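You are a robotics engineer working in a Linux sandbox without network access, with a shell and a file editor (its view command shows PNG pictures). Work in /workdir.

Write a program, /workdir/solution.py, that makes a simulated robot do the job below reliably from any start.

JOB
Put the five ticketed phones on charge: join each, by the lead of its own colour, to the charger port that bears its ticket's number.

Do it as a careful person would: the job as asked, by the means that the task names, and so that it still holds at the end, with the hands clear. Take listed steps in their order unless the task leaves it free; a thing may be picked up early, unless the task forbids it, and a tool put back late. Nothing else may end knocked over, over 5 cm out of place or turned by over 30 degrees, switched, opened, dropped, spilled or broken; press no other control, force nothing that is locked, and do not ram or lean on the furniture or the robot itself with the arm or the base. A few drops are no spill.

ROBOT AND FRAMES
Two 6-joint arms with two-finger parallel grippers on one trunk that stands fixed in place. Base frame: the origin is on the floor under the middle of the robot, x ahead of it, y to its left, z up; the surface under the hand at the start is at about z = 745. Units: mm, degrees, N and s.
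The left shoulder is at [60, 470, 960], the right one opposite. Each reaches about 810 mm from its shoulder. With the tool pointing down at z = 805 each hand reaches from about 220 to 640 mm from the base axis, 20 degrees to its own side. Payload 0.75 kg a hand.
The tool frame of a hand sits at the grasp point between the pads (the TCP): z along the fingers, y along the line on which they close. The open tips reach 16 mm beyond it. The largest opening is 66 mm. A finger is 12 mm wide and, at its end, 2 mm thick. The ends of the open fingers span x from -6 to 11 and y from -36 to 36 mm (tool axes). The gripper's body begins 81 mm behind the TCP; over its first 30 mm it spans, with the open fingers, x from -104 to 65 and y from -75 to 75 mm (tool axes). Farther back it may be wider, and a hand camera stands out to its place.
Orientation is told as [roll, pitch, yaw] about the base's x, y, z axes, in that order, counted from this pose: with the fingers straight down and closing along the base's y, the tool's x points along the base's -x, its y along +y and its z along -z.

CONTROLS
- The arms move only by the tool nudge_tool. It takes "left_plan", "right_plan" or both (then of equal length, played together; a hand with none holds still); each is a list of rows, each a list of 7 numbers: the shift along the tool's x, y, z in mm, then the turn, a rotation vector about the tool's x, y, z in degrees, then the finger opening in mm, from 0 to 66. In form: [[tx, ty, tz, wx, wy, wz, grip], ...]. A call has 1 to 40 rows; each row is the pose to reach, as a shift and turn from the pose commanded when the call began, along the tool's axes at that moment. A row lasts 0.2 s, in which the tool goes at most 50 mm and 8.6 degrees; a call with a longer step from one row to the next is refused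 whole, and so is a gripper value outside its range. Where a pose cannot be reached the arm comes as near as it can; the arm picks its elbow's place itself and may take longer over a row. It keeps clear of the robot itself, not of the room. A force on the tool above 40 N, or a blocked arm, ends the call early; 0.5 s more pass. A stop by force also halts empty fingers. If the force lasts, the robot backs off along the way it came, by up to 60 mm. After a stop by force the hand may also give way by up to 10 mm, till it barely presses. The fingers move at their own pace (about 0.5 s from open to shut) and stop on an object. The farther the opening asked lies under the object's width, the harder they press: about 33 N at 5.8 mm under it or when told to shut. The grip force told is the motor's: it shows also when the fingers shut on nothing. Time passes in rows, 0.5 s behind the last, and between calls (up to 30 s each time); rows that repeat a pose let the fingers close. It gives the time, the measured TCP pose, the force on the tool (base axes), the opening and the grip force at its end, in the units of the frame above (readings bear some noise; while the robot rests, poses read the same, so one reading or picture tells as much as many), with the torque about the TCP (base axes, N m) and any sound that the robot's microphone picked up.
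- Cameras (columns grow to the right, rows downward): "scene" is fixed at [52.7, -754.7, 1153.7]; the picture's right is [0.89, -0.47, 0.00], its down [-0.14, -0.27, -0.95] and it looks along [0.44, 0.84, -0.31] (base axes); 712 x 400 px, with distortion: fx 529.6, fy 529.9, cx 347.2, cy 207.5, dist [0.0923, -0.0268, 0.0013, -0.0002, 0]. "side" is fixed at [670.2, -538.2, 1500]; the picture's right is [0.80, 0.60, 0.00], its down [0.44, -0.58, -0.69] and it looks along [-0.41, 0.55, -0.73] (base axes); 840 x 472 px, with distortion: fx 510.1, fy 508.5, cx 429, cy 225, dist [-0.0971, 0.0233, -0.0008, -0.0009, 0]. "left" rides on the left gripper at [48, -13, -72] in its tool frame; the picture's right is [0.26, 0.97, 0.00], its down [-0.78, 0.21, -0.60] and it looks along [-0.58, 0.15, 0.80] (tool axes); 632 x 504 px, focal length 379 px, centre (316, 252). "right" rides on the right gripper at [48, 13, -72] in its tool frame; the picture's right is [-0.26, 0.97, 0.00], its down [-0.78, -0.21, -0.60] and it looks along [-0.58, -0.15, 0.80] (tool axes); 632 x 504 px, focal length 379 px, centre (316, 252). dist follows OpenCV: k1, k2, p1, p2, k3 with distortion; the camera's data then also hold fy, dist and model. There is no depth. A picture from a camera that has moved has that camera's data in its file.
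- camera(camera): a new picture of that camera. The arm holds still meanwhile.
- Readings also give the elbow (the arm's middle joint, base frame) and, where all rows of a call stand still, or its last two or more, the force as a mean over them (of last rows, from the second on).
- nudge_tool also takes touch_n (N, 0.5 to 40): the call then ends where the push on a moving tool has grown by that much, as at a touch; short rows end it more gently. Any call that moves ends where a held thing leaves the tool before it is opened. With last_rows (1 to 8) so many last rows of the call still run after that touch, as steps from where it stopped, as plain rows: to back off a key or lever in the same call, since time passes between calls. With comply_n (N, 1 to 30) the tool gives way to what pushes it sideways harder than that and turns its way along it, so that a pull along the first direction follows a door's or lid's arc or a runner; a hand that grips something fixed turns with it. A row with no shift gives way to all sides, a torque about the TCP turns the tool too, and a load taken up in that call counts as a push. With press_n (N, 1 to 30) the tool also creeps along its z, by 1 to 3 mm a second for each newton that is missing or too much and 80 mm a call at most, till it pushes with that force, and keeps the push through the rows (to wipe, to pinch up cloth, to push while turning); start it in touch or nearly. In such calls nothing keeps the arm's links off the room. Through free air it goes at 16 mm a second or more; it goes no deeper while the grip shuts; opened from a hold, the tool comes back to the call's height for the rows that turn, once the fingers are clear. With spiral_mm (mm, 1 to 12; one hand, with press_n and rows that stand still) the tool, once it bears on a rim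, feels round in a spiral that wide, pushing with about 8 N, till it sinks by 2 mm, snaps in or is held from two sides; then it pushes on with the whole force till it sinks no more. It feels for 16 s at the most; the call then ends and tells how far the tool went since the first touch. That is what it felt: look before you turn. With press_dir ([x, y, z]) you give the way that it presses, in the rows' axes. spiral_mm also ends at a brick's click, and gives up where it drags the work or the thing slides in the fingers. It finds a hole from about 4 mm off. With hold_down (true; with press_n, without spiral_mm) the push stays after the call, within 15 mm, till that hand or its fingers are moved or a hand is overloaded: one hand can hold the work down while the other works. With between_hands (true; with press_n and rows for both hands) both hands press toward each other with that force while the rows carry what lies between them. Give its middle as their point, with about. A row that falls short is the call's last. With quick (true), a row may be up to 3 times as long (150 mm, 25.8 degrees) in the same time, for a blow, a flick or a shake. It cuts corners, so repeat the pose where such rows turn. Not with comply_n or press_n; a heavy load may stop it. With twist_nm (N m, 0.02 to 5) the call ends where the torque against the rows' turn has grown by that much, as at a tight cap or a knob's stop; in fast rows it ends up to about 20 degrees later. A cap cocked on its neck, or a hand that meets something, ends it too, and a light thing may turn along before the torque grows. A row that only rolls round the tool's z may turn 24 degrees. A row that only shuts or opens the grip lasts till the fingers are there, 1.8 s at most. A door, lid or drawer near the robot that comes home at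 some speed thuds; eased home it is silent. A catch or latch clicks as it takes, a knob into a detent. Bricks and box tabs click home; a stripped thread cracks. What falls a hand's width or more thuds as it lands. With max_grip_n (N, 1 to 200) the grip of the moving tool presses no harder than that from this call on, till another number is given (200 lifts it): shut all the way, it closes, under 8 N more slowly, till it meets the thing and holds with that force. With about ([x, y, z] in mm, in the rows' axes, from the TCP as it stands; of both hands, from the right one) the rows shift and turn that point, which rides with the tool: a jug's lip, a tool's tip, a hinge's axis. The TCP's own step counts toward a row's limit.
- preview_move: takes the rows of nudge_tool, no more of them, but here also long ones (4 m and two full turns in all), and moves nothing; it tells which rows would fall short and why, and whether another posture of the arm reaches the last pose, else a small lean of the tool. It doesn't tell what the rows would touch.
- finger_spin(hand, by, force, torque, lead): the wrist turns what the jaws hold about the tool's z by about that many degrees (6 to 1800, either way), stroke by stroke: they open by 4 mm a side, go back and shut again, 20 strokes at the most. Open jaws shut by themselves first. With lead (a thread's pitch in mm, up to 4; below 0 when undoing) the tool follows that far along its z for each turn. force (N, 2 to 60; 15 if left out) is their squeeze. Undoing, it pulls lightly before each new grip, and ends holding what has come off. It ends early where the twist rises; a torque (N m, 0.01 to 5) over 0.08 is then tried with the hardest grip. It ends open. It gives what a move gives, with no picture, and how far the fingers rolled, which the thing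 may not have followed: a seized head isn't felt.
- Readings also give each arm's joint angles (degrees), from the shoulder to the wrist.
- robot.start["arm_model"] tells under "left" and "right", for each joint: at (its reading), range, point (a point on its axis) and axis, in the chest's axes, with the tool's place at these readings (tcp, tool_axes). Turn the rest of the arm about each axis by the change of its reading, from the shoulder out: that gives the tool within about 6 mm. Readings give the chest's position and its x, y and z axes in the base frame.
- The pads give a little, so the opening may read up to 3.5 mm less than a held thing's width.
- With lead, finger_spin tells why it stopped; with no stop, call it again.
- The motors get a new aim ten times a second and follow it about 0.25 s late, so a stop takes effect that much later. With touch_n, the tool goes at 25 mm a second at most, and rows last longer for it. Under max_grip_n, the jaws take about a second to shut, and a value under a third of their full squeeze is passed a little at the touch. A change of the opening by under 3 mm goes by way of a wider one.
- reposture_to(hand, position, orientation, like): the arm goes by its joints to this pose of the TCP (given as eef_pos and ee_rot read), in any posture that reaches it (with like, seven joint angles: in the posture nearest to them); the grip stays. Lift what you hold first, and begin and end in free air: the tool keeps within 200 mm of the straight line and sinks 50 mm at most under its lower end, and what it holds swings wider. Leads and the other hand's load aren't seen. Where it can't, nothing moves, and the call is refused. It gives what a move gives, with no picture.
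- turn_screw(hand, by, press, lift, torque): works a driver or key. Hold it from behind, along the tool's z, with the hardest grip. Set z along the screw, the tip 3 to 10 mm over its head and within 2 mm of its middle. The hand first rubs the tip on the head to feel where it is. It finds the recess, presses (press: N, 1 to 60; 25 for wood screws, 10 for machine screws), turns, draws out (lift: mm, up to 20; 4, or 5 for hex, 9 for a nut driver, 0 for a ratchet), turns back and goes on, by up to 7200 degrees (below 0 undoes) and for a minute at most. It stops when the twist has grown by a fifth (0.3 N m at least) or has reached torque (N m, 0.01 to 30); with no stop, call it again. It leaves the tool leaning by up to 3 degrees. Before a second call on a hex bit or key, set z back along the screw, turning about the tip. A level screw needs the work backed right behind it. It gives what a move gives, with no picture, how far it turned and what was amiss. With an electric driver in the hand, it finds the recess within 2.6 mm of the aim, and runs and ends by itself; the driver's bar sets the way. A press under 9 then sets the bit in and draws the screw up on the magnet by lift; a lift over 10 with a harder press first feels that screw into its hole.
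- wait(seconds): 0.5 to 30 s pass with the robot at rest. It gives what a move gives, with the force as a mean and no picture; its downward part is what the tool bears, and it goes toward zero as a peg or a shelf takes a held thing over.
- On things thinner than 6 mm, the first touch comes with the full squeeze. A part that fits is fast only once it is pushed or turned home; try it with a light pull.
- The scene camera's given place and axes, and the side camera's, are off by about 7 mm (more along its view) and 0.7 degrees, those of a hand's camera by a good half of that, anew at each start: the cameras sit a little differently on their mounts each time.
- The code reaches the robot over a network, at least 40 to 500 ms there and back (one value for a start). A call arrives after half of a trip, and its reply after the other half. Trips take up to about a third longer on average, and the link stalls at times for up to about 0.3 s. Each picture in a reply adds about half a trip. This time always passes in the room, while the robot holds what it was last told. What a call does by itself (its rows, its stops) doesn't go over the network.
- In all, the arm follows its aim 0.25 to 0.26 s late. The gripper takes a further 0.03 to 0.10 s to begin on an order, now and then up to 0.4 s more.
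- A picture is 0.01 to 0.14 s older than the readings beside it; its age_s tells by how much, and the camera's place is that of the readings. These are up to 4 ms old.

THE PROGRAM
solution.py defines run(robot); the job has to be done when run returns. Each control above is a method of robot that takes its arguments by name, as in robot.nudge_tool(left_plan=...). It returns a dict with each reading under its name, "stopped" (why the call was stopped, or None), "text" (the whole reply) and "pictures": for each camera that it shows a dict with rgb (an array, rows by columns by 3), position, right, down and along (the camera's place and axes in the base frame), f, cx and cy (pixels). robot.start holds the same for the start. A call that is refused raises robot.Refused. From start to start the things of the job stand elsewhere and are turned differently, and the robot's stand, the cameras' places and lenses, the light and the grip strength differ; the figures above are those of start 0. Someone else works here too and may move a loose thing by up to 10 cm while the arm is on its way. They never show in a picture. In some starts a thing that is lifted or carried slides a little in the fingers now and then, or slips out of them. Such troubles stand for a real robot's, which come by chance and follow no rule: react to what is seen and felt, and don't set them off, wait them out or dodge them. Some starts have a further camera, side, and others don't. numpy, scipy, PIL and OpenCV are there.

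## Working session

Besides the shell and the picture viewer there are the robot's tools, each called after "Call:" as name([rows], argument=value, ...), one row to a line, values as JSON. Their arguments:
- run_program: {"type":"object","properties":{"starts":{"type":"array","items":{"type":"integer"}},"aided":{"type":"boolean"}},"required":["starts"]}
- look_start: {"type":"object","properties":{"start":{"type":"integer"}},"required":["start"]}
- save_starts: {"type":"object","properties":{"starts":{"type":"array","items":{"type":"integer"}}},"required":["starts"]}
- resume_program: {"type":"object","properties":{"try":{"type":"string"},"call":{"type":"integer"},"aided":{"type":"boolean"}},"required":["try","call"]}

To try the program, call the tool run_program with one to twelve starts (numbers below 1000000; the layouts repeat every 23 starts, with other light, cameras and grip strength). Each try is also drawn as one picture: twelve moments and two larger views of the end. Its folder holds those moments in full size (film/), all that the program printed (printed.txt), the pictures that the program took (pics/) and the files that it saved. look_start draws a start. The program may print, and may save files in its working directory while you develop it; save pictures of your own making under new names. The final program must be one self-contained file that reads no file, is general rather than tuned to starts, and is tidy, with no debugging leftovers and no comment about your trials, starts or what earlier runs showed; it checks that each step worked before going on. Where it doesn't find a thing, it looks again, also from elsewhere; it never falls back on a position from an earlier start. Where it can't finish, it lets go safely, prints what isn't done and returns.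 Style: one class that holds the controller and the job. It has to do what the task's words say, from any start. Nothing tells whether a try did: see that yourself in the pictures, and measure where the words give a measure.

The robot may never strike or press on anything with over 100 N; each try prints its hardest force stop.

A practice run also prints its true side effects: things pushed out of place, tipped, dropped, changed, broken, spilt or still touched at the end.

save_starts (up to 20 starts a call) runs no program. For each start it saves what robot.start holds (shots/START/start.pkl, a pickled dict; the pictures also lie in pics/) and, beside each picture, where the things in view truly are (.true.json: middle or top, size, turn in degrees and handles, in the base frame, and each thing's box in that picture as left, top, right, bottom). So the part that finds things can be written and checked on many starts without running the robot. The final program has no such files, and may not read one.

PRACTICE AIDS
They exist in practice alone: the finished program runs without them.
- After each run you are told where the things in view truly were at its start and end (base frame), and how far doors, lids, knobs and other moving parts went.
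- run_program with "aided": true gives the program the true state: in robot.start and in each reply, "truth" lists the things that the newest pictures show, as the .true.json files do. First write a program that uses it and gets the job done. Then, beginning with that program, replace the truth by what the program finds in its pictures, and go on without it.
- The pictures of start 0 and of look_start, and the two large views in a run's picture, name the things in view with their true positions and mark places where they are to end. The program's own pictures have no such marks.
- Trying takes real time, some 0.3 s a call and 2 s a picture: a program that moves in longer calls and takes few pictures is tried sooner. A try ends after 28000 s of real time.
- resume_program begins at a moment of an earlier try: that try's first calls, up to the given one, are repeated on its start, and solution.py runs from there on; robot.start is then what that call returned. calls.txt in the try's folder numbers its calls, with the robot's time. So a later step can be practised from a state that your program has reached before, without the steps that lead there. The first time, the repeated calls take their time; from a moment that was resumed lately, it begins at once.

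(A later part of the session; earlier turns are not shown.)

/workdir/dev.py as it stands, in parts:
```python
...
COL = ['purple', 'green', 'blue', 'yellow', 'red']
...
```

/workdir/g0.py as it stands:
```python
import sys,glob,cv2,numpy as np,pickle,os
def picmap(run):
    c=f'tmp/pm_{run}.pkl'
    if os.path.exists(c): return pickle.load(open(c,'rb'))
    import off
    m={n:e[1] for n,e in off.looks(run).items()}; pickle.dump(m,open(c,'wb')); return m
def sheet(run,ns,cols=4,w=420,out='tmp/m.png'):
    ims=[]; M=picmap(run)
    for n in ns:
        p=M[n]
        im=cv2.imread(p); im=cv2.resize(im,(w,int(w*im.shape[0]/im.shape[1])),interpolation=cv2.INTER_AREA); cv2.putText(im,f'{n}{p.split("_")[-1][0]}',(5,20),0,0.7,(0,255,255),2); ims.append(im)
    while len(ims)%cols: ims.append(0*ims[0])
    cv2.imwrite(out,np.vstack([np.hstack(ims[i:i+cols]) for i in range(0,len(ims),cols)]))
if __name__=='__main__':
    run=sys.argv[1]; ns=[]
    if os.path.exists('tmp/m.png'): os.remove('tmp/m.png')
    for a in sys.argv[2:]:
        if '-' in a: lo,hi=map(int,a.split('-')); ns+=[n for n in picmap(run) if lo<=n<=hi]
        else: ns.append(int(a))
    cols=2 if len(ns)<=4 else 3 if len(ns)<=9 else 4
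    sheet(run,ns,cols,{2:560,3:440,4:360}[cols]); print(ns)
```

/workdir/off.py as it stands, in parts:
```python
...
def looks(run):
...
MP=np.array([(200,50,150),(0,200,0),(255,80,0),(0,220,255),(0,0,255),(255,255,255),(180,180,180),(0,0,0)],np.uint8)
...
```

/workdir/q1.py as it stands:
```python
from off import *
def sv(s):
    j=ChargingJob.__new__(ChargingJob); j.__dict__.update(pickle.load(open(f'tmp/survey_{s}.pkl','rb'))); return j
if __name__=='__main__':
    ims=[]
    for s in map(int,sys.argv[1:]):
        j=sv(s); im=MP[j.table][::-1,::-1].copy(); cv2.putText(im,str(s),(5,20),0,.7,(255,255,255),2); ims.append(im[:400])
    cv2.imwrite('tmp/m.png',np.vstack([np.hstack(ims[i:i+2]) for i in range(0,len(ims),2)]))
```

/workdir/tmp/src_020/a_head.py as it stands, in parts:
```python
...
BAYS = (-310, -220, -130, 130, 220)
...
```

View /workdir/tmp/m.png

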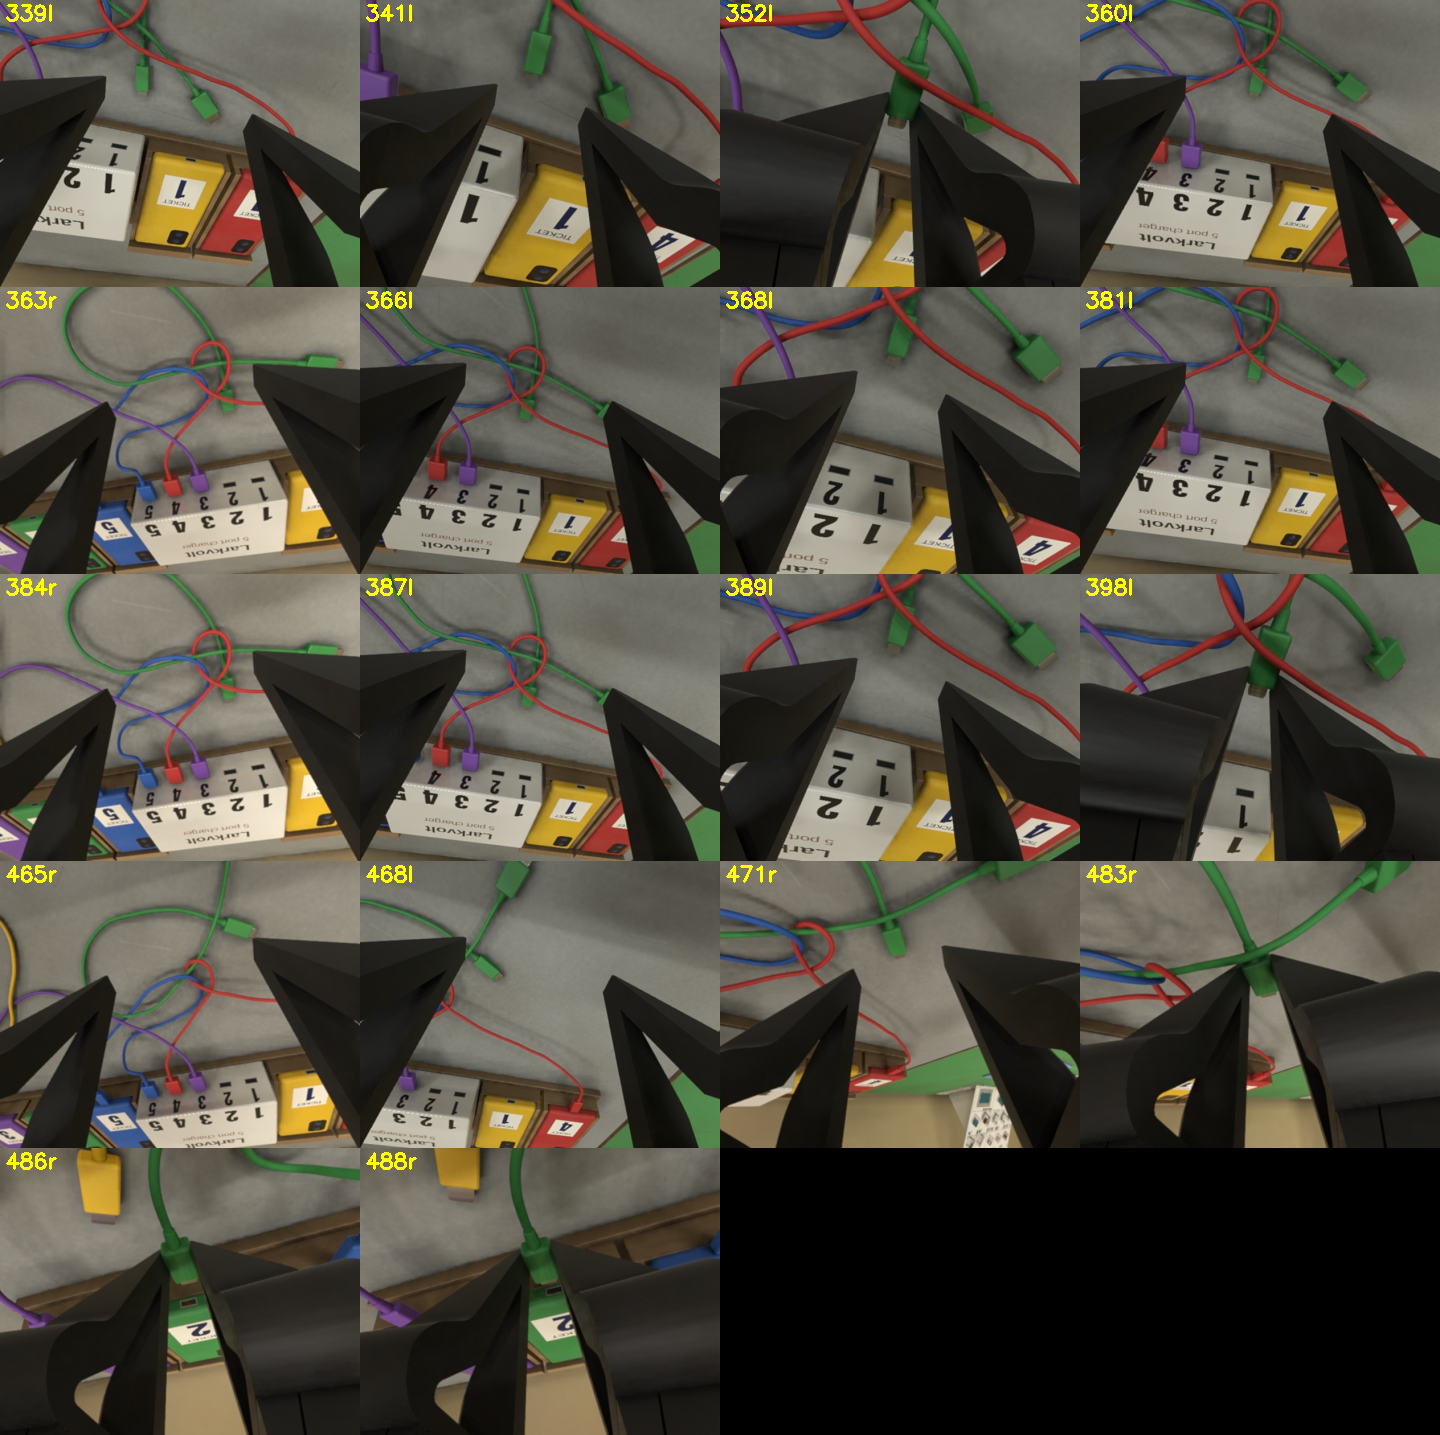

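```bash
cd /workdir && for a in "3 264 299" "22 155 187" "21 254 348" "10 478 511"; do set -- $a; echo "=== $1"; sed -n "/^CK $2 /,/^CK $3 /p" runs/020_start$1/notes.txt | grep -E "held|MEETING|PASS|SETBACK|grip |look|STOP|spot" | cut -c1-220; done
```

```text
=== 3
  #266 look r 72 [ 0.1 -0.1  0. ] [-0.2 -0.2  0.2]
   fit large purple [ -77.5 -140.9    4. ] [-0.5 -1.6 21.4] q 0.85 (1.00 0.51) m 0.85 looks 1 cpu 0.1
 leg right passed cost 2.1 grip 0.6 [ 3.  0. 14.] [0. 0. 0.] 30.747643572308323 body cpu 0.2
  #268 look r 41 [-0.  -0.1  0. ] [ 0.6 -0.2  0.6]
 grip 1 -> 0.3 16.1 F [ 1.2 -0.1  0.3]
 grip 30.747643572308323 -> 31.1 0.0 F [-0.5 -0.6 -0.4]
 grip 0 -> 15.9 20.0 F [3.5 3.1 0. ]
  #278 look r 26 [-0.  0. -0.] [0.1 0.1 0.2]
 held True [ 1.5  0.2 14.5] [-0.5 -0.4  0.1] 0.76 [-100.6 -154.3   49.3] [-0.2  1.5 23.3] TRUE [-101.2 -153.7   50. ] yaw 23.0 tilt 90 z[45. 54.]
 MEETING False [-11.2   8.8] ('[-142.4 -123.9  145.1] [ 99.5  -0.  -20.4]', '[-157.1  -86.7  150.2] [-81.6  -5.4  12.6]') cpu 0.3
 PASS from right
  #280 look r 88 [-0.2 -0.1 -0. ] [-0.3  0.5 -0.2]
 held True [ 1.2 -0.7 14.8] [ 2.2 -5.6  0.4] 0.88 [-139.8 -109.1  146.8] [ 96.8  -0.3 -14.2] TRUE [-156.  -104.4  147. ] yaw 162.0 tilt 90 z[137. 156.]
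  #282 look l 64 [-0.  0.  0.] [-0.1 -0.1  0.3]
 grip 0 -> 16.4 20.0 F [0.  1.5 0.8]
 grip 25.9 -> 25.6 0.0 F [-0.6 -0.1  1.3]
  #292 look l 14 [ 0. -0.  0.] [-0.1  0.   0.1]
 held False [-25.1  -0.   15.9] [ -0. -33.   0.] False [-141.3 -109.6  147.5] [-83.8  -1.2 -15. ] TRUE [-156.  -104.2  148. ] yaw 161.0 tilt 90 z[138. 157.]
SETBACK large purple RuntimeError('it is not held as it should be')
 spot [-115. -140.    0.] [  0.    0.  -29.9] cpu 0.1
 grip 28.1 -> 27.9 0.0 F [-1.   1.5  0.3]
=== 22
  #157 look r 93 [-0. -0. -0.] [0.1 0.1 0.3]
   fit large purple [ -70.3 -145.1    3.4] [-0.3 -2.8 20.6] q 0.87 (1.00 0.56) m 1.02 looks 1 cpu 0.1
 leg right passed cost 2.1 grip 0.6 [ 3.  0. 14.] [0. 0. 0.] 30.72738238402134 body cpu 0.2
  #159 look r 74 [0. 0. 0.] [ 0.   0.3 -0.1]
 grip 1 -> 0.0 25.5 F [-0.9 -0.7  0.5]
 grip 30.72738238402134 -> 30.8 0.1 F [-1.9 -0.7  0.5]
 grip 0 -> 16.0 32.7 F [-0.4 -1.1  0.2]
  #167 look r 43 [ 0. -0.  0.] [-0.1 -0.2 -0. ]
 held True [ 2.9  0.3 14.1] [-0.   0.2  1.4] 0.88 [ -94.7 -155.4   48. ] [-0.6  0.7 19.7] TRUE [ -95.1 -155.1   49. ] yaw 20.0 tilt 90 z[44. 53.]
 MEETING False [-9.9 10.2] ('[-145.4 -124.1  143.1] [100.   -1.4 -20.1]', '[-160.8  -87.   148. ] [-81.6  -5.4  12.6]') cpu 0.4
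 PASS from right
  #169 look r 94 [-0.  -0.1 -0.2] [-0.9  0.6  0.1]
 held True [ 2.5 -0.4 14.9] [ 1.8 -4.7  1.3] 0.88 [-142.3 -107.5  145.4] [ 97.9  -1.1 -14.9] TRUE [-158.8 -102.7  145. ] yaw 157.0 tilt 91 z[136. 155.]
  #171 look l 60 [0.2 0.  0.1] [ 0.  -0.4  0.1]
 grip 0 -> 15.9 33.0 F [-0.6  3.8  0.8]
 grip 25.9 -> 25.9 0.0 F [ 0.3 -0.2  0.7]
  #180 look l 21 [-0. -0.  0.] [-0.1  0.2 -0.1]
 held False [-24.2  -0.   15.9] [  0. -33.   0.] False [-142.6 -111.2  145.4] [-83.   -2.3 -15.5] TRUE [-158.5 -102.   144. ] yaw 152.0 tilt 91 z[134. 154.]
SETBACK large purple RuntimeError('it is not held as it should be')
 spot [-105. -100.    0.] [  0.    0.  -18.5] cpu 0.1
 grip 27.8 -> 27.8 0.0 F [-0.5 -0.4  0.9]
=== 21
  #256 look r 82 [-0.2 -0.1  0.1] [ 0.1  0.1 -0.6]
   fit large purple [ -77.  -151.5    3.7] [-0.6  3.7 17.4] q 0.88 (0.99 0.60) m 0.88 looks 1 cpu 0.2
 leg right passed cost 1.5 grip 0.0 [ 5.7  0.  13.7] [ 0. 12.  0.] 30.75656571962928 body cpu 0.1
  #258 look r 28 [-0.   0.1  0. ] [0.4 0.2 0.4]
 grip 1 -> 0.0 23.7 F [0.8 1.1 0.7]
 grip 30.75656571962928 -> 30.9 0.1 F [-2.1 -1.1  1.3]
 grip 0 -> 16.1 33.3 F [-3.3 -3.6  1.7]
  #270 look r 0 [ 0. -0.  0.] [0. 0. 0.]
 held True [ 5.2  0.1 13.2] [-0.8  8.7 -1.2] 0.78 [-100.8 -160.5   49.7] [ 0.1  3.6 20.4] TRUE [-101.1 -161.    49. ] yaw 21.0 tilt 90 z[44. 54.]
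 MEETING False [-7.2 12.9] ('[-139.8 -124.   142.9] [ 99.3  -0.3 -11.2]', '[-154.9  -87.9  147.8] [-81.6  -5.4  12.6]') cpu 0.4
 PASS from right
  #272 look r 80 [ 0.  -0.1  0.1] [ 0.  -0.2 -0.1]
 held True [ 2.6 -0.8 16.4] [ 2.4 -0.2 -0.9] 0.89 [-139.  -107.7  144.5] [ 96.4  -1.1 -10.7] TRUE [-155.7 -103.6  144. ] yaw 156.0 tilt 90 z[134. 153.]
  #274 look l 42 [0.  0.  0.1] [ 0.1 -0.  -0.2]
 grip 0 -> 16.2 32.5 F [-1.6  2.4  1.3]
 grip 26.1 -> 25.6 0.0 F [-0.8 -0.5  0.6]
  #282 look l 22 [-0. -0.  0.] [-0.1  0.1 -0.2]
 held False [-21.4   0.   15.9] [  0. -33.  -0.] False [-140.8 -109.3  144. ] [-84.1  -2.  -11.6] TRUE [-156.7 -104.4  143. ] yaw 155.0 tilt 90 z[134. 152.]
SETBACK large purple RuntimeError('it is not held as it should be')
 spot [-95. -80.   0.] [ 0.   0.  -8.9] cpu 0.1
 grip 28.1 -> 27.8 0.0 F [0.4 0.4 0.4]
  #291 look r 48 [ 0.1  0.1 -0.1] [ 0.1 -0.1 -0.3]
   fit large purple [-88.4 -74.7   7.8] [ 90.6   1.6 -24. ] q 0.86 (0.96 0.63) m 0.86 looks 1 cpu 0.2
  #294 look l 73 [ 0.1 -0.  -0.1] [-0.3  0.1  0.3]
   fit large purple [-90.1 -76.   17.2] [ 91.6 -23.8 -29.2] q 0.89 (0.93 0.81) m 0.89 looks 2 cpu 0.5
 leg right passed cost 5.2 grip 1.9 [ 3.   0.  10.6] [0. 0. 0.] 23.12254161791624 body cpu 0.2
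  #297 look r 64 [-0.   0.1  0.1] [ 0.6 -0.  -0.5]
 grip 1 -> 0.0 25.5 F [-2.7 -3.6  0.4]
 grip 23.12254161791624 -> 22.9 0.0 F [ 2.7  1.7 -0.8]
 grip 0 -> 7.7 33.3 F [-3.5 -3.8  0.6]
  #307 look r 15 [0. 0. 0.] [ 0.1 -0.  -0. ]
 held True [5.3 4.9 0.3] [-89.7  -1.  -12.2] 0.75 [-110.6  -62.8   60.8] [ 88.2 -12.3 -27.1] TRUE [-121.9  -67.9   55. ] yaw 250.0 tilt 84 z[45. 66.]
 MEETING False [-7.2 13.1] ('[-134.7 -114.7  146.6] [70.7  5.1 11.2]', '[-161.5 -104.5  160.2] [-23.5 -30.8  12.5]') cpu 0.1
 PASS from right
  #309 look r 29 [ 0.  -0.   0.1] [ 0.  -0.2 -0. ]
 held True [  4.4 -11.1  -0.1] [90.5  0.9  0.3] 0.83 [-142.  -108.   137.9] [-20.8   4.5  11.2] TRUE [-158.9 -113.9  138. ] yaw 200.0 tilt 83 z[129. 147.]
 grip 66 -> 65.9 0.0 F [-0.6  0.  -0.6]
SETBACK large purple RuntimeError('the left hand cannot reach that far')
 spot [-175. -160.    0.] [ 0.   0.  13.8] cpu 2.9
 grip 19.8 -> 20.1 0.1 F [-1.7 -0.4  0.9]
  #322 look r 112 [-0.1 -0.  -0. ] [ 0.3  0.4 -0.5]
   fit large purple [-111.6 -158.2    4.9] [  1.3  -0.6 -75.7] q 0.87 (1.00 0.58) m 0.87 looks 1 cpu 0.1
  #324 look r 100 [-0.  0.  0.] [ 0.  -0.1 -0.1]
   fit large purple [-112.7 -157.8    5.5] [  1.   -0.3 -76.1] q 0.85 (0.96 0.60) m 0.85 looks 2 cpu 0.2
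 leg left direct cost 1.0 grip 1.0 [-15.    0.   16.3] [  0. -25.   0.] 30.79686744124065 body cpu 0.2
  #327 look l 35 [ 0.1 -0.1  0.1] [ 0.1 -0.8 -0.1]
 grip 1 -> 0.0 24.9 F [-0.2  0.3  0.8]
 grip 30.79686744124065 -> 30.8 0.1 F [ 0.3 -0.5 -1.4]
 grip 0 -> 7.9 33.6 F [0.2 0.5 1.6]
  #339 look l 0 [-0.  0.  0.] [ 0. -0.  0.]
 held True [-14.9 -15.4   0. ] [ 90.    0.  -24.7] 0.65 [-110.3 -129.    43.7] [-90.1   1.  -75.4] TRUE [-123.4 -116.1   50. ] yaw 181.0 tilt 84 z[39. 60.]
 MEETING True [-26.5  -7.7] ('[-145.2  -90.6  145.7] [-99.1   4.2   4.3]', '[-132.8 -121.6  150.1] [80.2  2.1 -8.2]') cpu 0.4
 PASS from left
  #341 look l 0 [-0.  0. -0.] [0. 0. 0.]
 held False [-14.9 -15.4   0. ] [ 90.    0.  -24.7] False [-138.9 -108.4  142.2] [171.    0.9 -20.3] TRUE [-143.4  -99.7  140. ] yaw -26.0 tilt 91 z[135. 146.]
SETBACK large purple RuntimeError('it is not held as it should be')
 spot [-115.  -90.    0.] [  0.    0.  -35.6] cpu 1.0
 grip 19.7 -> 19.7 0.7 F [-1.   1.1  0.8]
=== 10
  #481 look r 24 [ 0. -0.  0.] [ 0.  -0.2  0.3]
   fit small yellow [ -73.4 -304.6    3.7] [  0.5  -1.8 -66.6] q 0.89 (0.91 0.85) m 0.86 looks 1 cpu 0.1
 leg right passed cost 1.5 grip 0.0 [ 5.8  0.  14.2] [ 0. 12.  0.] 26.244480982820455 body cpu 0.1
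  #483 look r 0 [-0.  0.  0.] [ 0. -0. -0.]
 grip 1 -> 0.0 19.4 F [ 0.2 -0.3  1.7]
 grip 26.244480982820455 -> 25.6 0.1 F [-4.1 -1.3  0.1]
 grip 0 -> 11.7 25.3 F [1.  1.4 5.7]
  #492 look r 0 [ 0. -0.  0.] [ 0.  0. -0.]
 held True [ 5.6 -0.3 16.9] [2.9 8.1 2.5] 0.78 [ -81.4 -282.6   45.5] [ -4.6   3.7 -69.6] TRUE [ -81.7 -283.1   45. ] yaw -68.0 tilt 100 z[38. 52.]
 MEETING False [-7.1 13.2] ('[-146.4 -155.5  143.9] [102.5  -3.8 -12.4]', '[-160.6 -115.4  150. ] [-81.6  -5.4  12.6]') cpu 0.3
 PASS from right
  #494 look r 58 [ 0.1 -0.   0.1] [-0.  -0.  -0.1]
 held True [ 6.3 -1.4 18.1] [5.3 7.7 2.5] 0.84 [-147.1 -137.2  147.4] [ 97.2   0.3 -19.8] TRUE [-162.9 -130.2  146. ] yaw 154.0 tilt 88 z[139. 154.]
  #496 look l 0 [-0. -0.  0.] [-0.  0. -0.]
 grip 0 -> 11.7 25.1 F [-0.6  2.8  1.7]
 grip 21.6 -> 21.3 0.1 F [-0.4 -0.4  0.9]
  #504 look l 0 [-0.  0.  0.] [-0.  0. -0.]
 held False [-21.4   0.   16.5] [ -0. -33.   0.] False [-147.  -138.5  146.2] [-83.2  -0.5 -21. ] TRUE [-163.7 -130.9  146. ] yaw 152.0 tilt 88 z[139. 154.]
SETBACK small yellow RuntimeError('it is not held as it should be')
 spot [-185. -170.    0.] [  0.    0.  -21.6] cpu 0.0
 grip 23.4 -> 23.6 0.0 F [-0.6  1.4  0.7]
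```

```bash
cd /workdir && python - <<'E'
import g0,cv2,numpy as np
ims=[]
for run,n in (('020_start3',292),('020_start22',180),('020_start21',282),('020_start21',341),('020_start10',504),('020_start10',565)):
    M=g0.picmap(run); n=min(M,key=lambda k:abs(k-n)); im=cv2.imread(M[n]); cv2.putText(im,f'{run} {n}',(5,20),0,0.7,(0,255,255),2); ims.append(cv2.resize(im,(474,378)))
cv2.imwrite('tmp/m.png',np.vstack([np.hstack(ims[:3]),np.hstack(ims[3:])]))
E
grep -E "seat " runs/020_start10/notes.txt | cut -c1-200; cat off.py
```

```text
   seat small purple (np.float64(1.0), np.float64(1.0090215018122026)) TRUE [  -0.3 -310.2   39. ] yaw -1.0 tilt 94 z[34. 44.]
   seat small green (np.float64(1.0), np.float64(-0.025591403186796032)) TRUE [ -17.8 -219.    40. ] yaw 180.0 tilt 91 z[35. 44.]
   seat small blue (np.float64(1.0), np.float64(0.4580968688736739)) TRUE [  -0.2 -131.    40. ] yaw 0.0 tilt 92 z[35. 44.]
   seat large blue (np.float64(1.0), np.float64(0.7255442052930567)) TRUE [ -0.6 -62.   40. ] yaw 0.0 tilt 91 z[35. 45.]
   seat large red (np.float64(1.0), np.float64(0.719177442542921)) TRUE [ -0.6 -31.3  40. ] yaw -2.0 tilt 92 z[35. 45.]
   seat large purple (np.float64(1.0), np.float64(0.8666826860376463)) TRUE [-1.6  0.1 40. ] yaw 1.0 tilt 91 z[35. 45.]
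   seat large green (np.float64(1.0), np.float64(0.1188680945125695)) TRUE [-0.6 30.3 40. ] yaw 2.0 tilt 90 z[35. 45.]
   seat large yellow (np.float64(1.0), np.float64(0.1420410263981537)) TRUE [-0.6 62.  40. ] yaw 0.0 tilt 91 z[35. 45.]
   seat small yellow (np.float64(1.0), np.float64(2.7463263102024715)) TRUE [ -2.3 130.2  39. ] yaw 1.0 tilt 92 z[35. 44.]
   seat small yellow (np.float64(1.0), np.float64(2.6506865356202978)) TRUE [ -2.3 130.2  39. ] yaw 1.0 tilt 92 z[35. 44.]
   seat small yellow (np.float64(1.0), np.float64(2.91225987491138)) TRUE [ -2.3 130.2  39. ] yaw 1.0 tilt 92 z[35. 44.]
   seat small red (np.float64(1.0), np.float64(0.09219745658299555)) TRUE [ -0.3 219.2  40. ] yaw 1.0 tilt 91 z[36. 44.]
   seat small purple (np.float64(1.0), np.float64(1.076481059614336)) TRUE [  -0.3 -310.2   39. ] yaw -1.0 tilt 94 z[34. 44.]
   seat small green (np.float64(1.0), np.float64(0.017977788969386673)) TRUE [ -17.8 -219.    40. ] yaw 180.0 tilt 91 z[35. 44.]
   seat small blue (np.float64(1.0), np.float64(0.4320950043152029)) TRUE [  -0.2 -131.    40. ] yaw 0.0 tilt 92 z[35. 44.]
   seat large blue (np.float64(1.0), np.float64(0.727914384839295)) TRUE [ -0.6 -62.   40. ] yaw 0.0 tilt 91 z[35. 45.]
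   seat large red (np.float64(1.0), np.float64(0.6588795843490199)) TRUE [ -0.6 -31.3  40. ] yaw -2.0 tilt 92 z[35. 45.]
   seat large purple (np.float64(1.0), np.float64(0.8166376405683575)) TRUE [-1.6  0.1 40. ] yaw 1.0 tilt 91 z[35. 45.]
   seat large green (np.float64(1.0), np.float64(0.06556737143066659)) TRUE [-0.6 30.3 40. ] yaw 2.0 tilt 90 z[35. 45.]
   seat large yellow (np.float64(1.0), np.float64(0.15785626197743574)) TRUE [-0.6 62.  40. ] yaw 0.0 tilt 91 z[35. 45.]
   seat small yellow (np.float64(1.0), np.float64(0.04031535453633153)) TRUE [  0.8 129.   40. ] yaw 0.0 tilt 91 z[36. 44.]
   seat small red (np.float64(1.0), np.float64(0.17762903861906476)) TRUE [ -0.3 219.2  40. ] yaw 1.0 tilt 91 z[36. 44.]
import pickle,json,glob,cv2,numpy as np,time,sys
np.set_printoptions(suppress=True,linewidth=190,precision=2)
exec(''.join(open(f).read() for f in sorted(glob.glob('/workdir/src/[a-y]_*.py'))))
def getpic(path):
    c=json.load(open(path[:-4]+'.json')); c['rgb']=cv2.imread(path)[:,:,::-1]; return c
class Fake:
    def __init__(s,st): s.start=pickle.load(open(f'/workdir/shots/{st}/start.pkl','rb'))
    def camera(s,camera): return {'pictures':{camera:getpic(s.path)}}
def replay(job,arm,path):
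    job.robot.path=path; v=job.look(arm); v.path=path; return v
from tools import montage,zoom
def dots(im,v,cam,P,col,s=1,r=1):
    for u in project(v,cam,np.array(P,float)):
        if np.abs(u).max()<3000: cv2.circle(im,tuple(int(round(x)) for x in (u+.5)*s-.5),r,col,-1)
    return im
def raw(v,s=1): return cv2.resize(cv2.imread(v.path),None,fx=s,fy=s,interpolation=cv2.INTER_CUBIC)
PAL=np.array([(0,0,0),(200,200,200),(40,80,120),(255,0,255),(0,100,0)],np.uint8)
def looks(run):
    f=open(f'/workdir/runs/{run}/looks.pkl','rb'); L=[]
    while True:
        try: L.append(pickle.load(f))
        except EOFError: break
    P=sorted(p for p in glob.glob(f'/workdir/runs/{run}/pics/*.png') if not p.split('/')[-1].startswith('000_') and ('left' in p or 'right' in p))
    P.sort(key=lambda p:int(p.split('/')[-1].split('_')[0]))
    P=P[-len(L):] if len(P)>len(L) else P
    return {l[0]:(l,p) for l,p in zip(L,P)}
HUE=[-92,128,-138,45,1]
COL = ['purple', 'green', 'blue', 'yellow', 'red']
def nm(p): return '%s %s' % (p.kind, COL[p.lead.number])
def again(entry, chart=False, rack=True):
    import copy
    (n,a,d,truth,c),p=entry; job=ChargingJob.__new__(ChargingJob); job.__dict__.update(copy.deepcopy(d)); job.table=np.full(MAP_SHAPE,UNSEEN,np.uint8); job.views=[]; job.troubles=(RuntimeError,)
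    arm=job.arms[a]; v=job.new_view(arm,getpic(p)); v.path=p; v.rack_points=job.sight_rack(arm,v) if rack else 0; v.camera=job.camera(arm); v.truth=truth; v.c=c; v.n=n
    if chart: job.chart(v)
    return job,arm,v
def truepos(v,plug):
    t=v.truth.get(nm(plug)+' plug')
    if not t: return None
    a=(t['yaw']+90)*DEG; d=(plug.size.body[0]-plug.size.nose[0])/2; up=(t.get('tilt',90)-90)*DEG
    return np.array(t['centre'])-(525,v.c,745)+d*np.array([np.cos(a)*np.cos(up),np.sin(a)*np.cos(up),np.sin(up)]), t['yaw']+90, t.get('tilt',90)-90
MP=np.array([(200,50,150),(0,200,0),(255,80,0),(0,220,255),(0,0,255),(255,255,255),(180,180,180),(0,0,0)],np.uint8)
def fmp(T): return 'None' if T is None else '%s %s' % (T[:3, 3].round(1), Rotation.from_matrix(T[:3, :3]).as_euler('xyz', degrees=True).round(1))
def outline(im,v,pose,size,s,col=(0,255,255)):
    cam=inverse(pose)@v.camera; e=plug_edges(cam[:3,3],size)
    o=unit(np.cross(e.tangent,e.point-cam[:3,3])); o*=-np.sign((o*e.higher).sum(1,keepdims=True)); P=e.point+o*e.radius[:,None]
    dots(im,v,cam,P[e.shown],col,s); dots(im,v,cam,P[~e.shown],(0,0,255),s); return im
def crop(im,v,P,s,n=400):
    u=project(v,v.camera,np.array([P],float))[0]*s; return cv2.getRectSubPix(im,(n,n),(float(u[0]),float(u[1])))
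```

View /workdir/tmp/m.png

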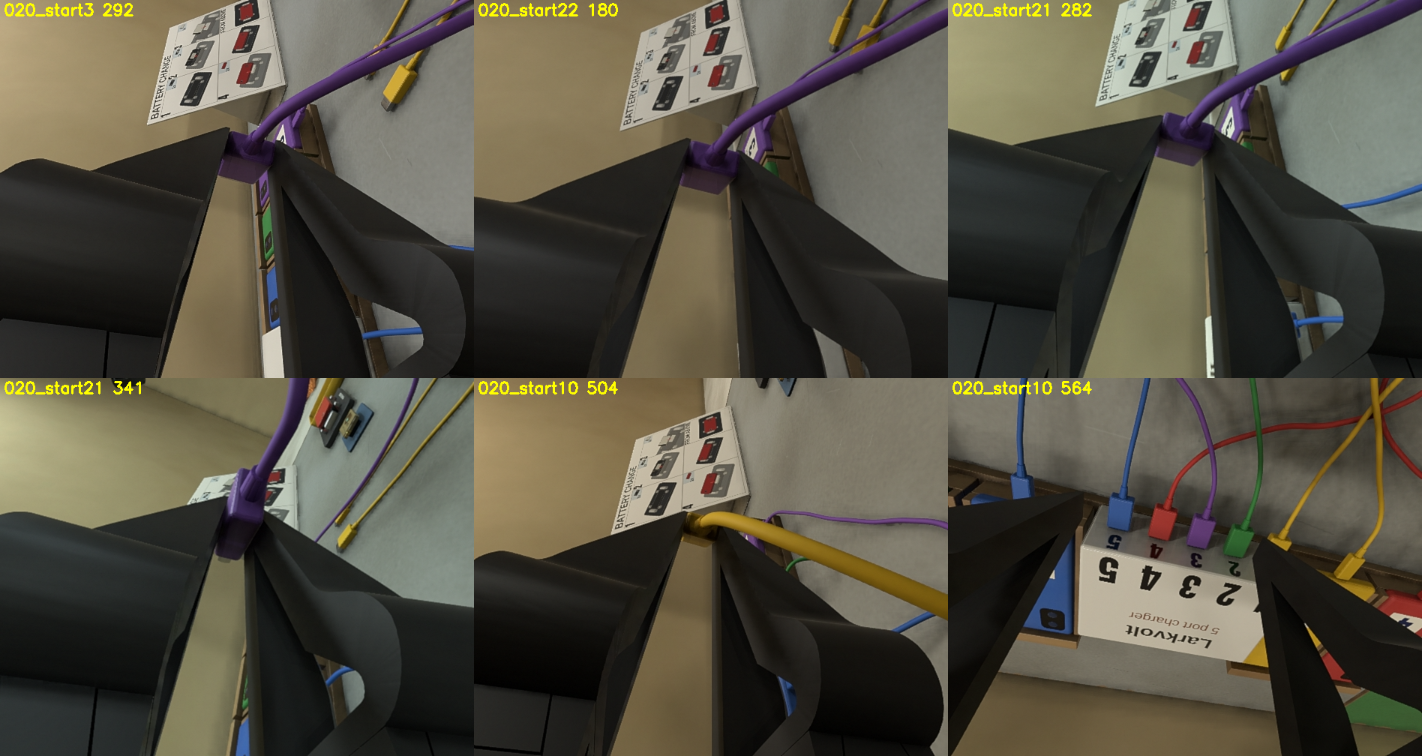

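```bash
cd /workdir && cat > ph.py <<'E'
import sys,off,glob,numpy as np
for d in sorted(glob.glob(f'runs/{sys.argv[1]}_start*'),key=lambda d:int(d.split('start')[1])):
    run=d.split('/')[1]; L=off.looks(run); last={}; out=[]
    for n,((_,a,dd,truth,c),p) in L.items():
        for k,t in truth.items():
            if 'phone' in k and c is not None:
                P=np.array(t['centre'])-(600,c+off.BAYS[off.COL.index(k.split()[0])],785)
                if k not in last: last[k]=P
                if np.abs(P-last[k]).max()>1.5: out.append(f'#{n} {k.split()[0]} {P.astype(int)}'); last[k]=P
    print(run,'; '.join(out))
E
python ph.py 020
```

```text
020_start0 
020_start1 #505 green [-2  0  0]
020_start3 #599 green [-121    3  -10]; #653 green [-116  -11   -6]; #705 green [-103   -2   -4]; #725 green [-110   -2   -8]; #731 green [-113    2   -9]; #749 green [-109   -2   -8]; #766 green [-122   -2    9]; #772 green [-124   -1  -10]; #782 blue [-43   0   0]; #793 red [-2  0  0]; #834 blue [-71  -1  20]; #837 blue [-30   0   1]; #839 blue [-18   0   0]; #861 blue [0 0 0]; #924 green [-127    4    9]; #926 green [-137   -2  -13]
020_start4 
020_start10 #568 yellow [-2  0  0]; #681 yellow [-29   1  21]; #684 yellow [-27   0   0]; #686 yellow [-17   0   0]; #709 yellow [0 0 0]
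020_start12 #562 purple [-30   0   0]; #577 purple [-34   0   0]; #585 purple [-94   1  -7]; #599 purple [-110    2  -11]; #607 purple [-113    2  -12]; #632 purple [-115    2  -12]; #694 purple [-122   -1  -14]
020_start15 
020_start16 
020_start18 
020_start20 
020_start21 
020_start22 
```

```bash
cd /workdir && python g0.py 020_start0 527-541 566-612 800-818
```

```text
[527, 529, 531, 533, 535, 538, 540, 568, 570, 572, 574, 577, 580, 582, 584, 587, 589, 591, 593, 595, 597, 608, 802, 804, 806, 808, 815]
```

View /workdir/tmp/m.png

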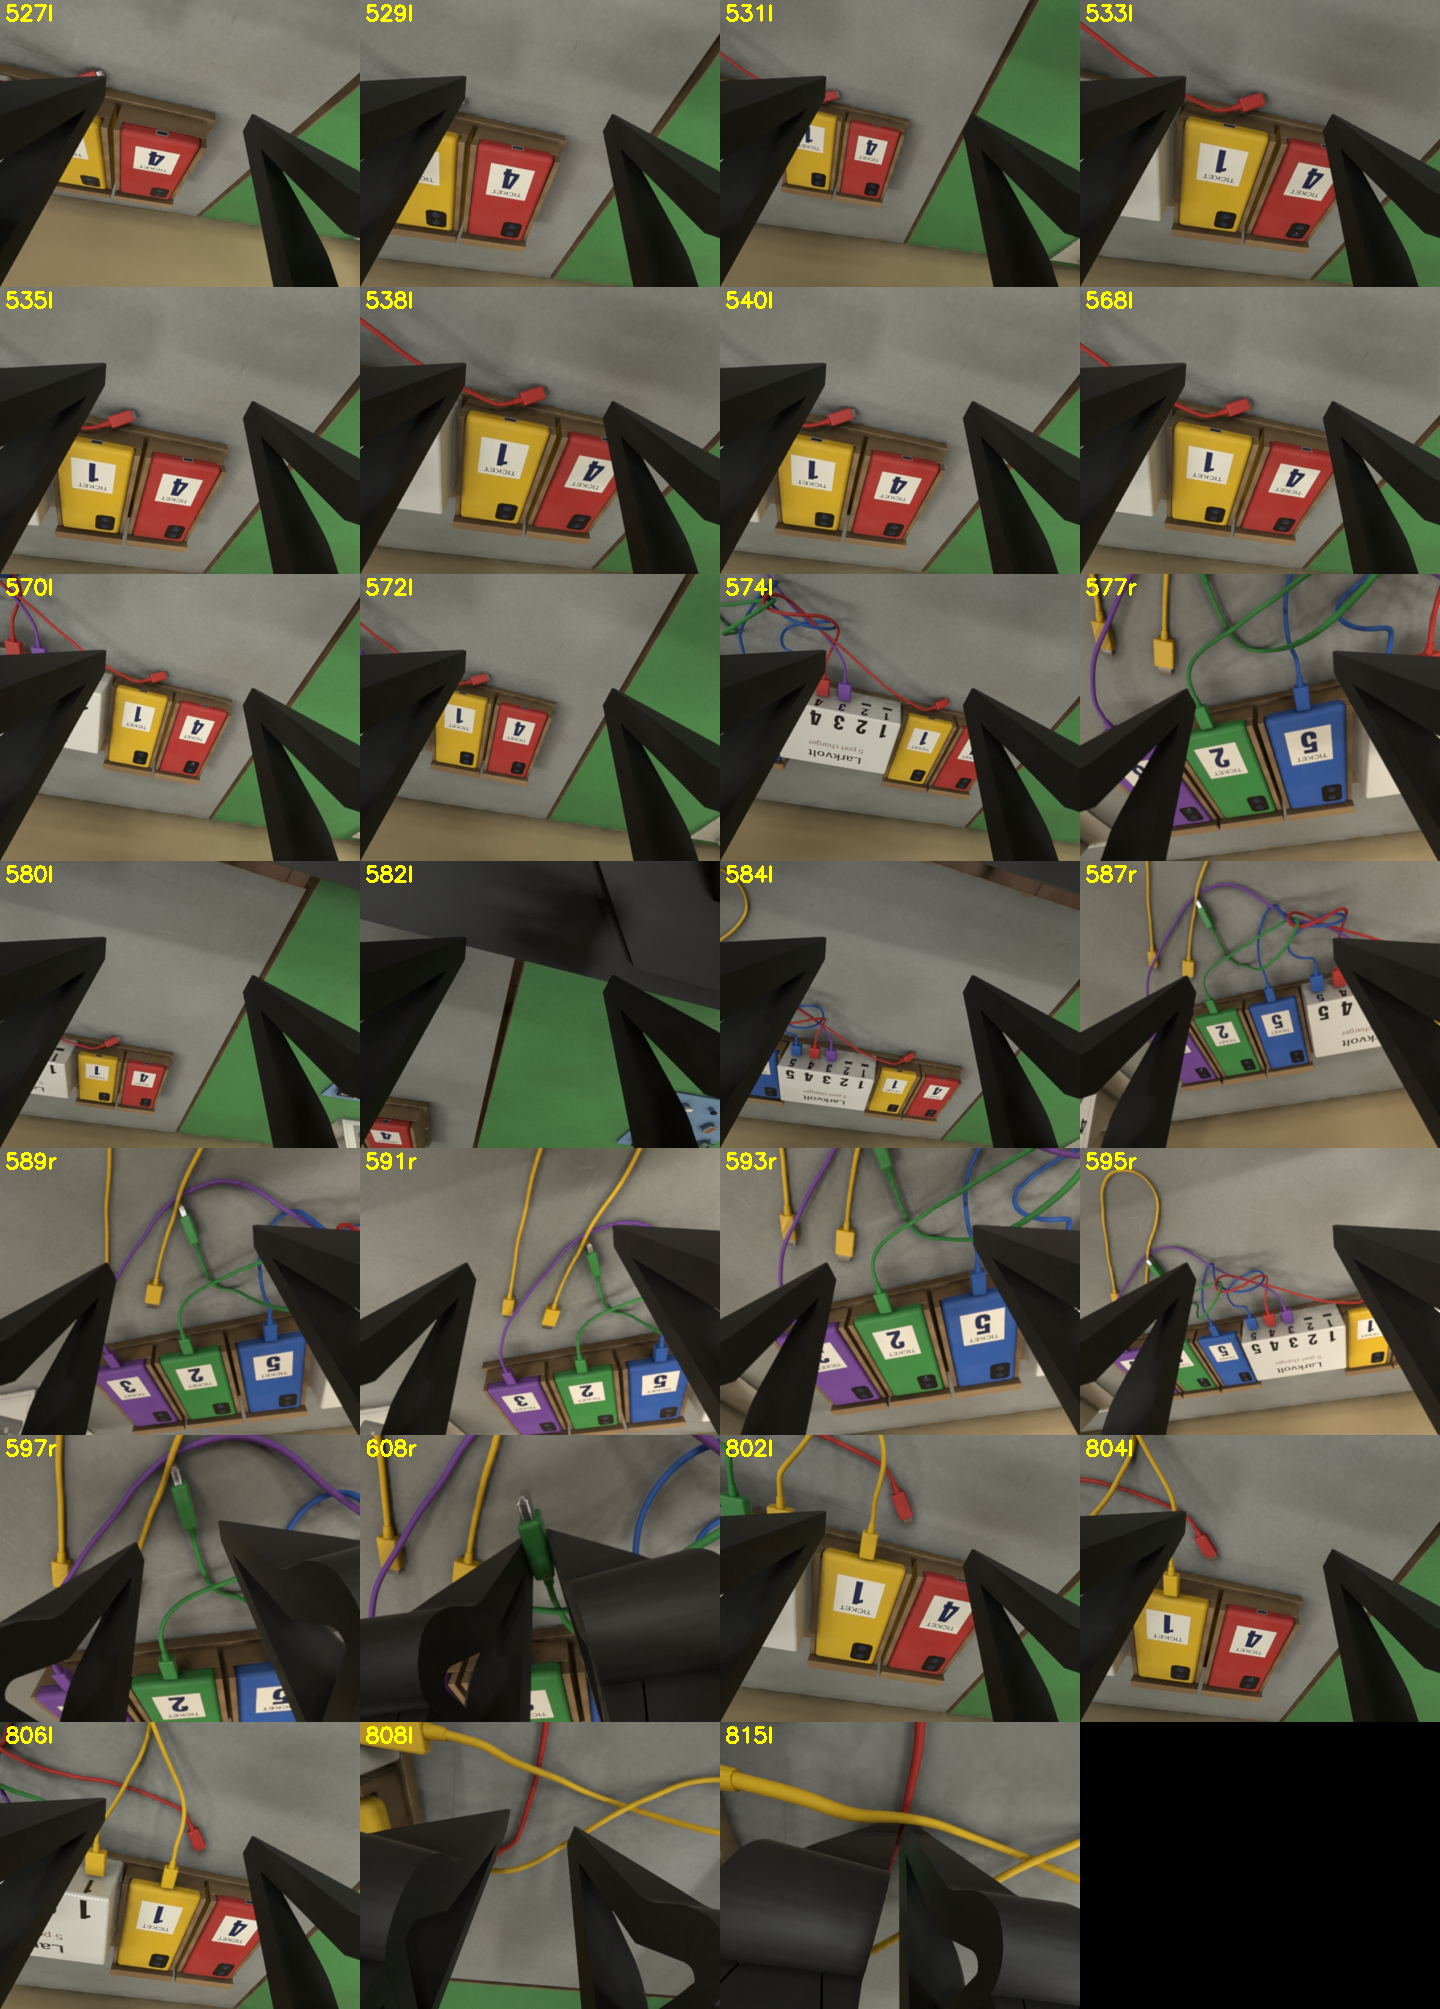

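```bash
cd /workdir && cat q2.py; cat k2.py; cat ed.py; ls tmp/survey_* ; ls runs | sed 's/_start.*//' | sort | uniq -c | tail -8
```

```text
from q1 import *
for s in range(23):
    j=sv(s); t=time.process_time(); c=j.crossings()
    print(s,['%s/%s %d:%d' % (COL[a], COL[b], c[a, b], c[b, a]) for a in range(5) for b in range(a) if c[a, b] + c[b, a]],[nm(p) for p in j.working_order()][::2],'%.1f'%(time.process_time()-t))
from off import *
def ck(run,n):
    j=ChargingJob.__new__(ChargingJob); _,d=pickle.load(open(f'runs/{run}/ck{n:04d}.pkl','rb')); j.__dict__.update(d); j.views=[]; j.troubles=(RuntimeError,); return j
if __name__=='__main__':
    j=ck('017_start11',188); a=j.arms[0]
    print(a.joints/DEG,a.limits/DEG,j.spare_reach(a,j.tool(a)),j.spare_reach(a,raised(j.tool(a))),j.tool(a))
    for e in (0,5,10,15,20,25,30):
        q=a.joints.copy(); q[2]=e*DEG; q0=a.joints; a.joints=q; print(e,j.spare_reach(a,j.tool(a))); a.joints=q0
    for e in range(30,181,10):
        q=a.joints.copy(); q[2]=e*DEG; q0=a.joints; a.joints=q; print(e,j.spare_reach(a,j.tool(a))); a.joints=q0
def sub(p,a,b):
    p='/workdir/'+p; s=open(p).read(); assert s.count(a)==1,(p,s.count(a),a); open(p,'w').write(s.replace(a,b))
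A,B,C,D,E='src/a_head.py','src/b_arm.py','src/c_sight.py','src/d_things.py','src/e_job.py'
tmp/survey_0.pkl
tmp/survey_1.pkl
tmp/survey_10.pkl
tmp/survey_11.pkl
tmp/survey_12.pkl
tmp/survey_13.pkl
tmp/survey_14.pkl
tmp/survey_15.pkl
tmp/survey_16.pkl
tmp/survey_17.pkl
tmp/survey_18.pkl
tmp/survey_19.pkl
tmp/survey_2.pkl
tmp/survey_20.pkl
tmp/survey_21.pkl
tmp/survey_22.pkl
tmp/survey_3.pkl
tmp/survey_4.pkl
tmp/survey_5.pkl
tmp/survey_6.pkl
tmp/survey_7.pkl
tmp/survey_8.pkl
tmp/survey_9.pkl
      4 013
      2 014
      6 015
      8 016
     12 017
     12 018
      6 019
     12 020
```

```bash
cd /workdir && cat q1.py; python - <<'E'
from q1 import *
ims=[]
for s in range(23):
    j=sv(s); im=MP[j.table][::-1,::-1][:, 100:880]
    im=cv2.resize(im,None,fx=0.46,fy=0.46,interpolation=cv2.INTER_AREA); cv2.putText(im,str(s),(5,20),0,0.7,(0,255,255),2); ims.append(im)
ims.append(0*ims[0])
cv2.imwrite('tmp/m.png',np.vstack([np.hstack(ims[i:i+4]) for i in range(0,24,4)]))
E
python q2.py
```

```text
from off import *
def sv(s):
    j=ChargingJob.__new__(ChargingJob); j.__dict__.update(pickle.load(open(f'tmp/survey_{s}.pkl','rb'))); return j
if __name__=='__main__':
    ims=[]
    for s in map(int,sys.argv[1:]):
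        j=sv(s); im=MP[j.table][::-1,::-1].copy(); cv2.putText(im,str(s),(5,20),0,.7,(255,255,255),2); ims.append(im[:400])
    cv2.imwrite('tmp/m.png',np.vstack([np.hstack(ims[i:i+2]) for i in range(0,len(ims),2)]))
0 ['yellow/purple 0:87'] ['small blue', 'large red', 'large purple', 'small green', 'large yellow'] 1.4
1 ['red/purple 0:266'] ['large purple', 'large red', 'small green', 'small blue', 'large yellow'] 1.4
2 [] ['large red', 'small green', 'large yellow', 'small purple', 'small blue'] 1.1
3 ['blue/green 168:191'] ['small blue', 'large red', 'small purple', 'small green', 'large yellow'] 1.1
4 ['blue/green 0:19'] ['large red', 'small green', 'large yellow', 'large purple', 'small blue'] 1.2
5 [] ['small green', 'large yellow', 'large red', 'small purple', 'small blue'] 1.1
6 ['blue/green 79:0', 'yellow/purple 0:11', 'red/green 0:26'] ['small blue', 'small green', 'large red', 'large yellow', 'small purple'] 1.2
7 ['blue/green 0:197'] ['large red', 'small green', 'large yellow', 'large purple', 'small blue'] 1.1
8 ['yellow/green 2:0', 'red/green 0:36', 'red/yellow 0:8'] ['small green', 'large red', 'large yellow', 'large purple', 'small blue'] 1.1
9 [] ['large red', 'large purple', 'small green', 'small blue', 'large yellow'] 1.1
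10 [] ['small blue', 'large red', 'small purple', 'small green', 'large yellow'] 1.1
11 [] ['large red', 'small purple', 'small green', 'small blue', 'large yellow'] 1.1
12 ['blue/green 39:0'] ['large red', 'small purple', 'small blue', 'small green', 'large yellow'] 1.2
13 [] ['small green', 'large yellow', 'large red', 'small purple', 'small blue'] 1.1
14 [] ['small blue', 'large red', 'small green', 'large yellow', 'small purple'] 1.1
15 ['yellow/purple 0:219'] ['large red', 'small purple', 'small green', 'small blue', 'large yellow'] 1.1
16 [] ['small green', 'large red', 'large yellow', 'small purple', 'small blue'] 1.1
17 ['yellow/green 5:0', 'red/green 47:0'] ['large red', 'small purple', 'small green', 'small blue', 'large yellow'] 1.1
18 [] ['large red', 'small green', 'large yellow', 'large purple', 'small blue'] 1.4
19 [] ['large red', 'small green', 'large yellow', 'large purple', 'small blue'] 1.0
20 ['yellow/green 9:0', 'red/green 128:31', 'red/yellow 0:3'] ['large red', 'small green', 'large yellow', 'large purple', 'small blue'] 1.1
21 [] ['small blue', 'large red', 'small purple', 'small green', 'large yellow'] 1.1
22 ['blue/green 94:0'] ['large red', 'small purple', 'small blue', 'small green', 'large yellow'] 1.4
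```

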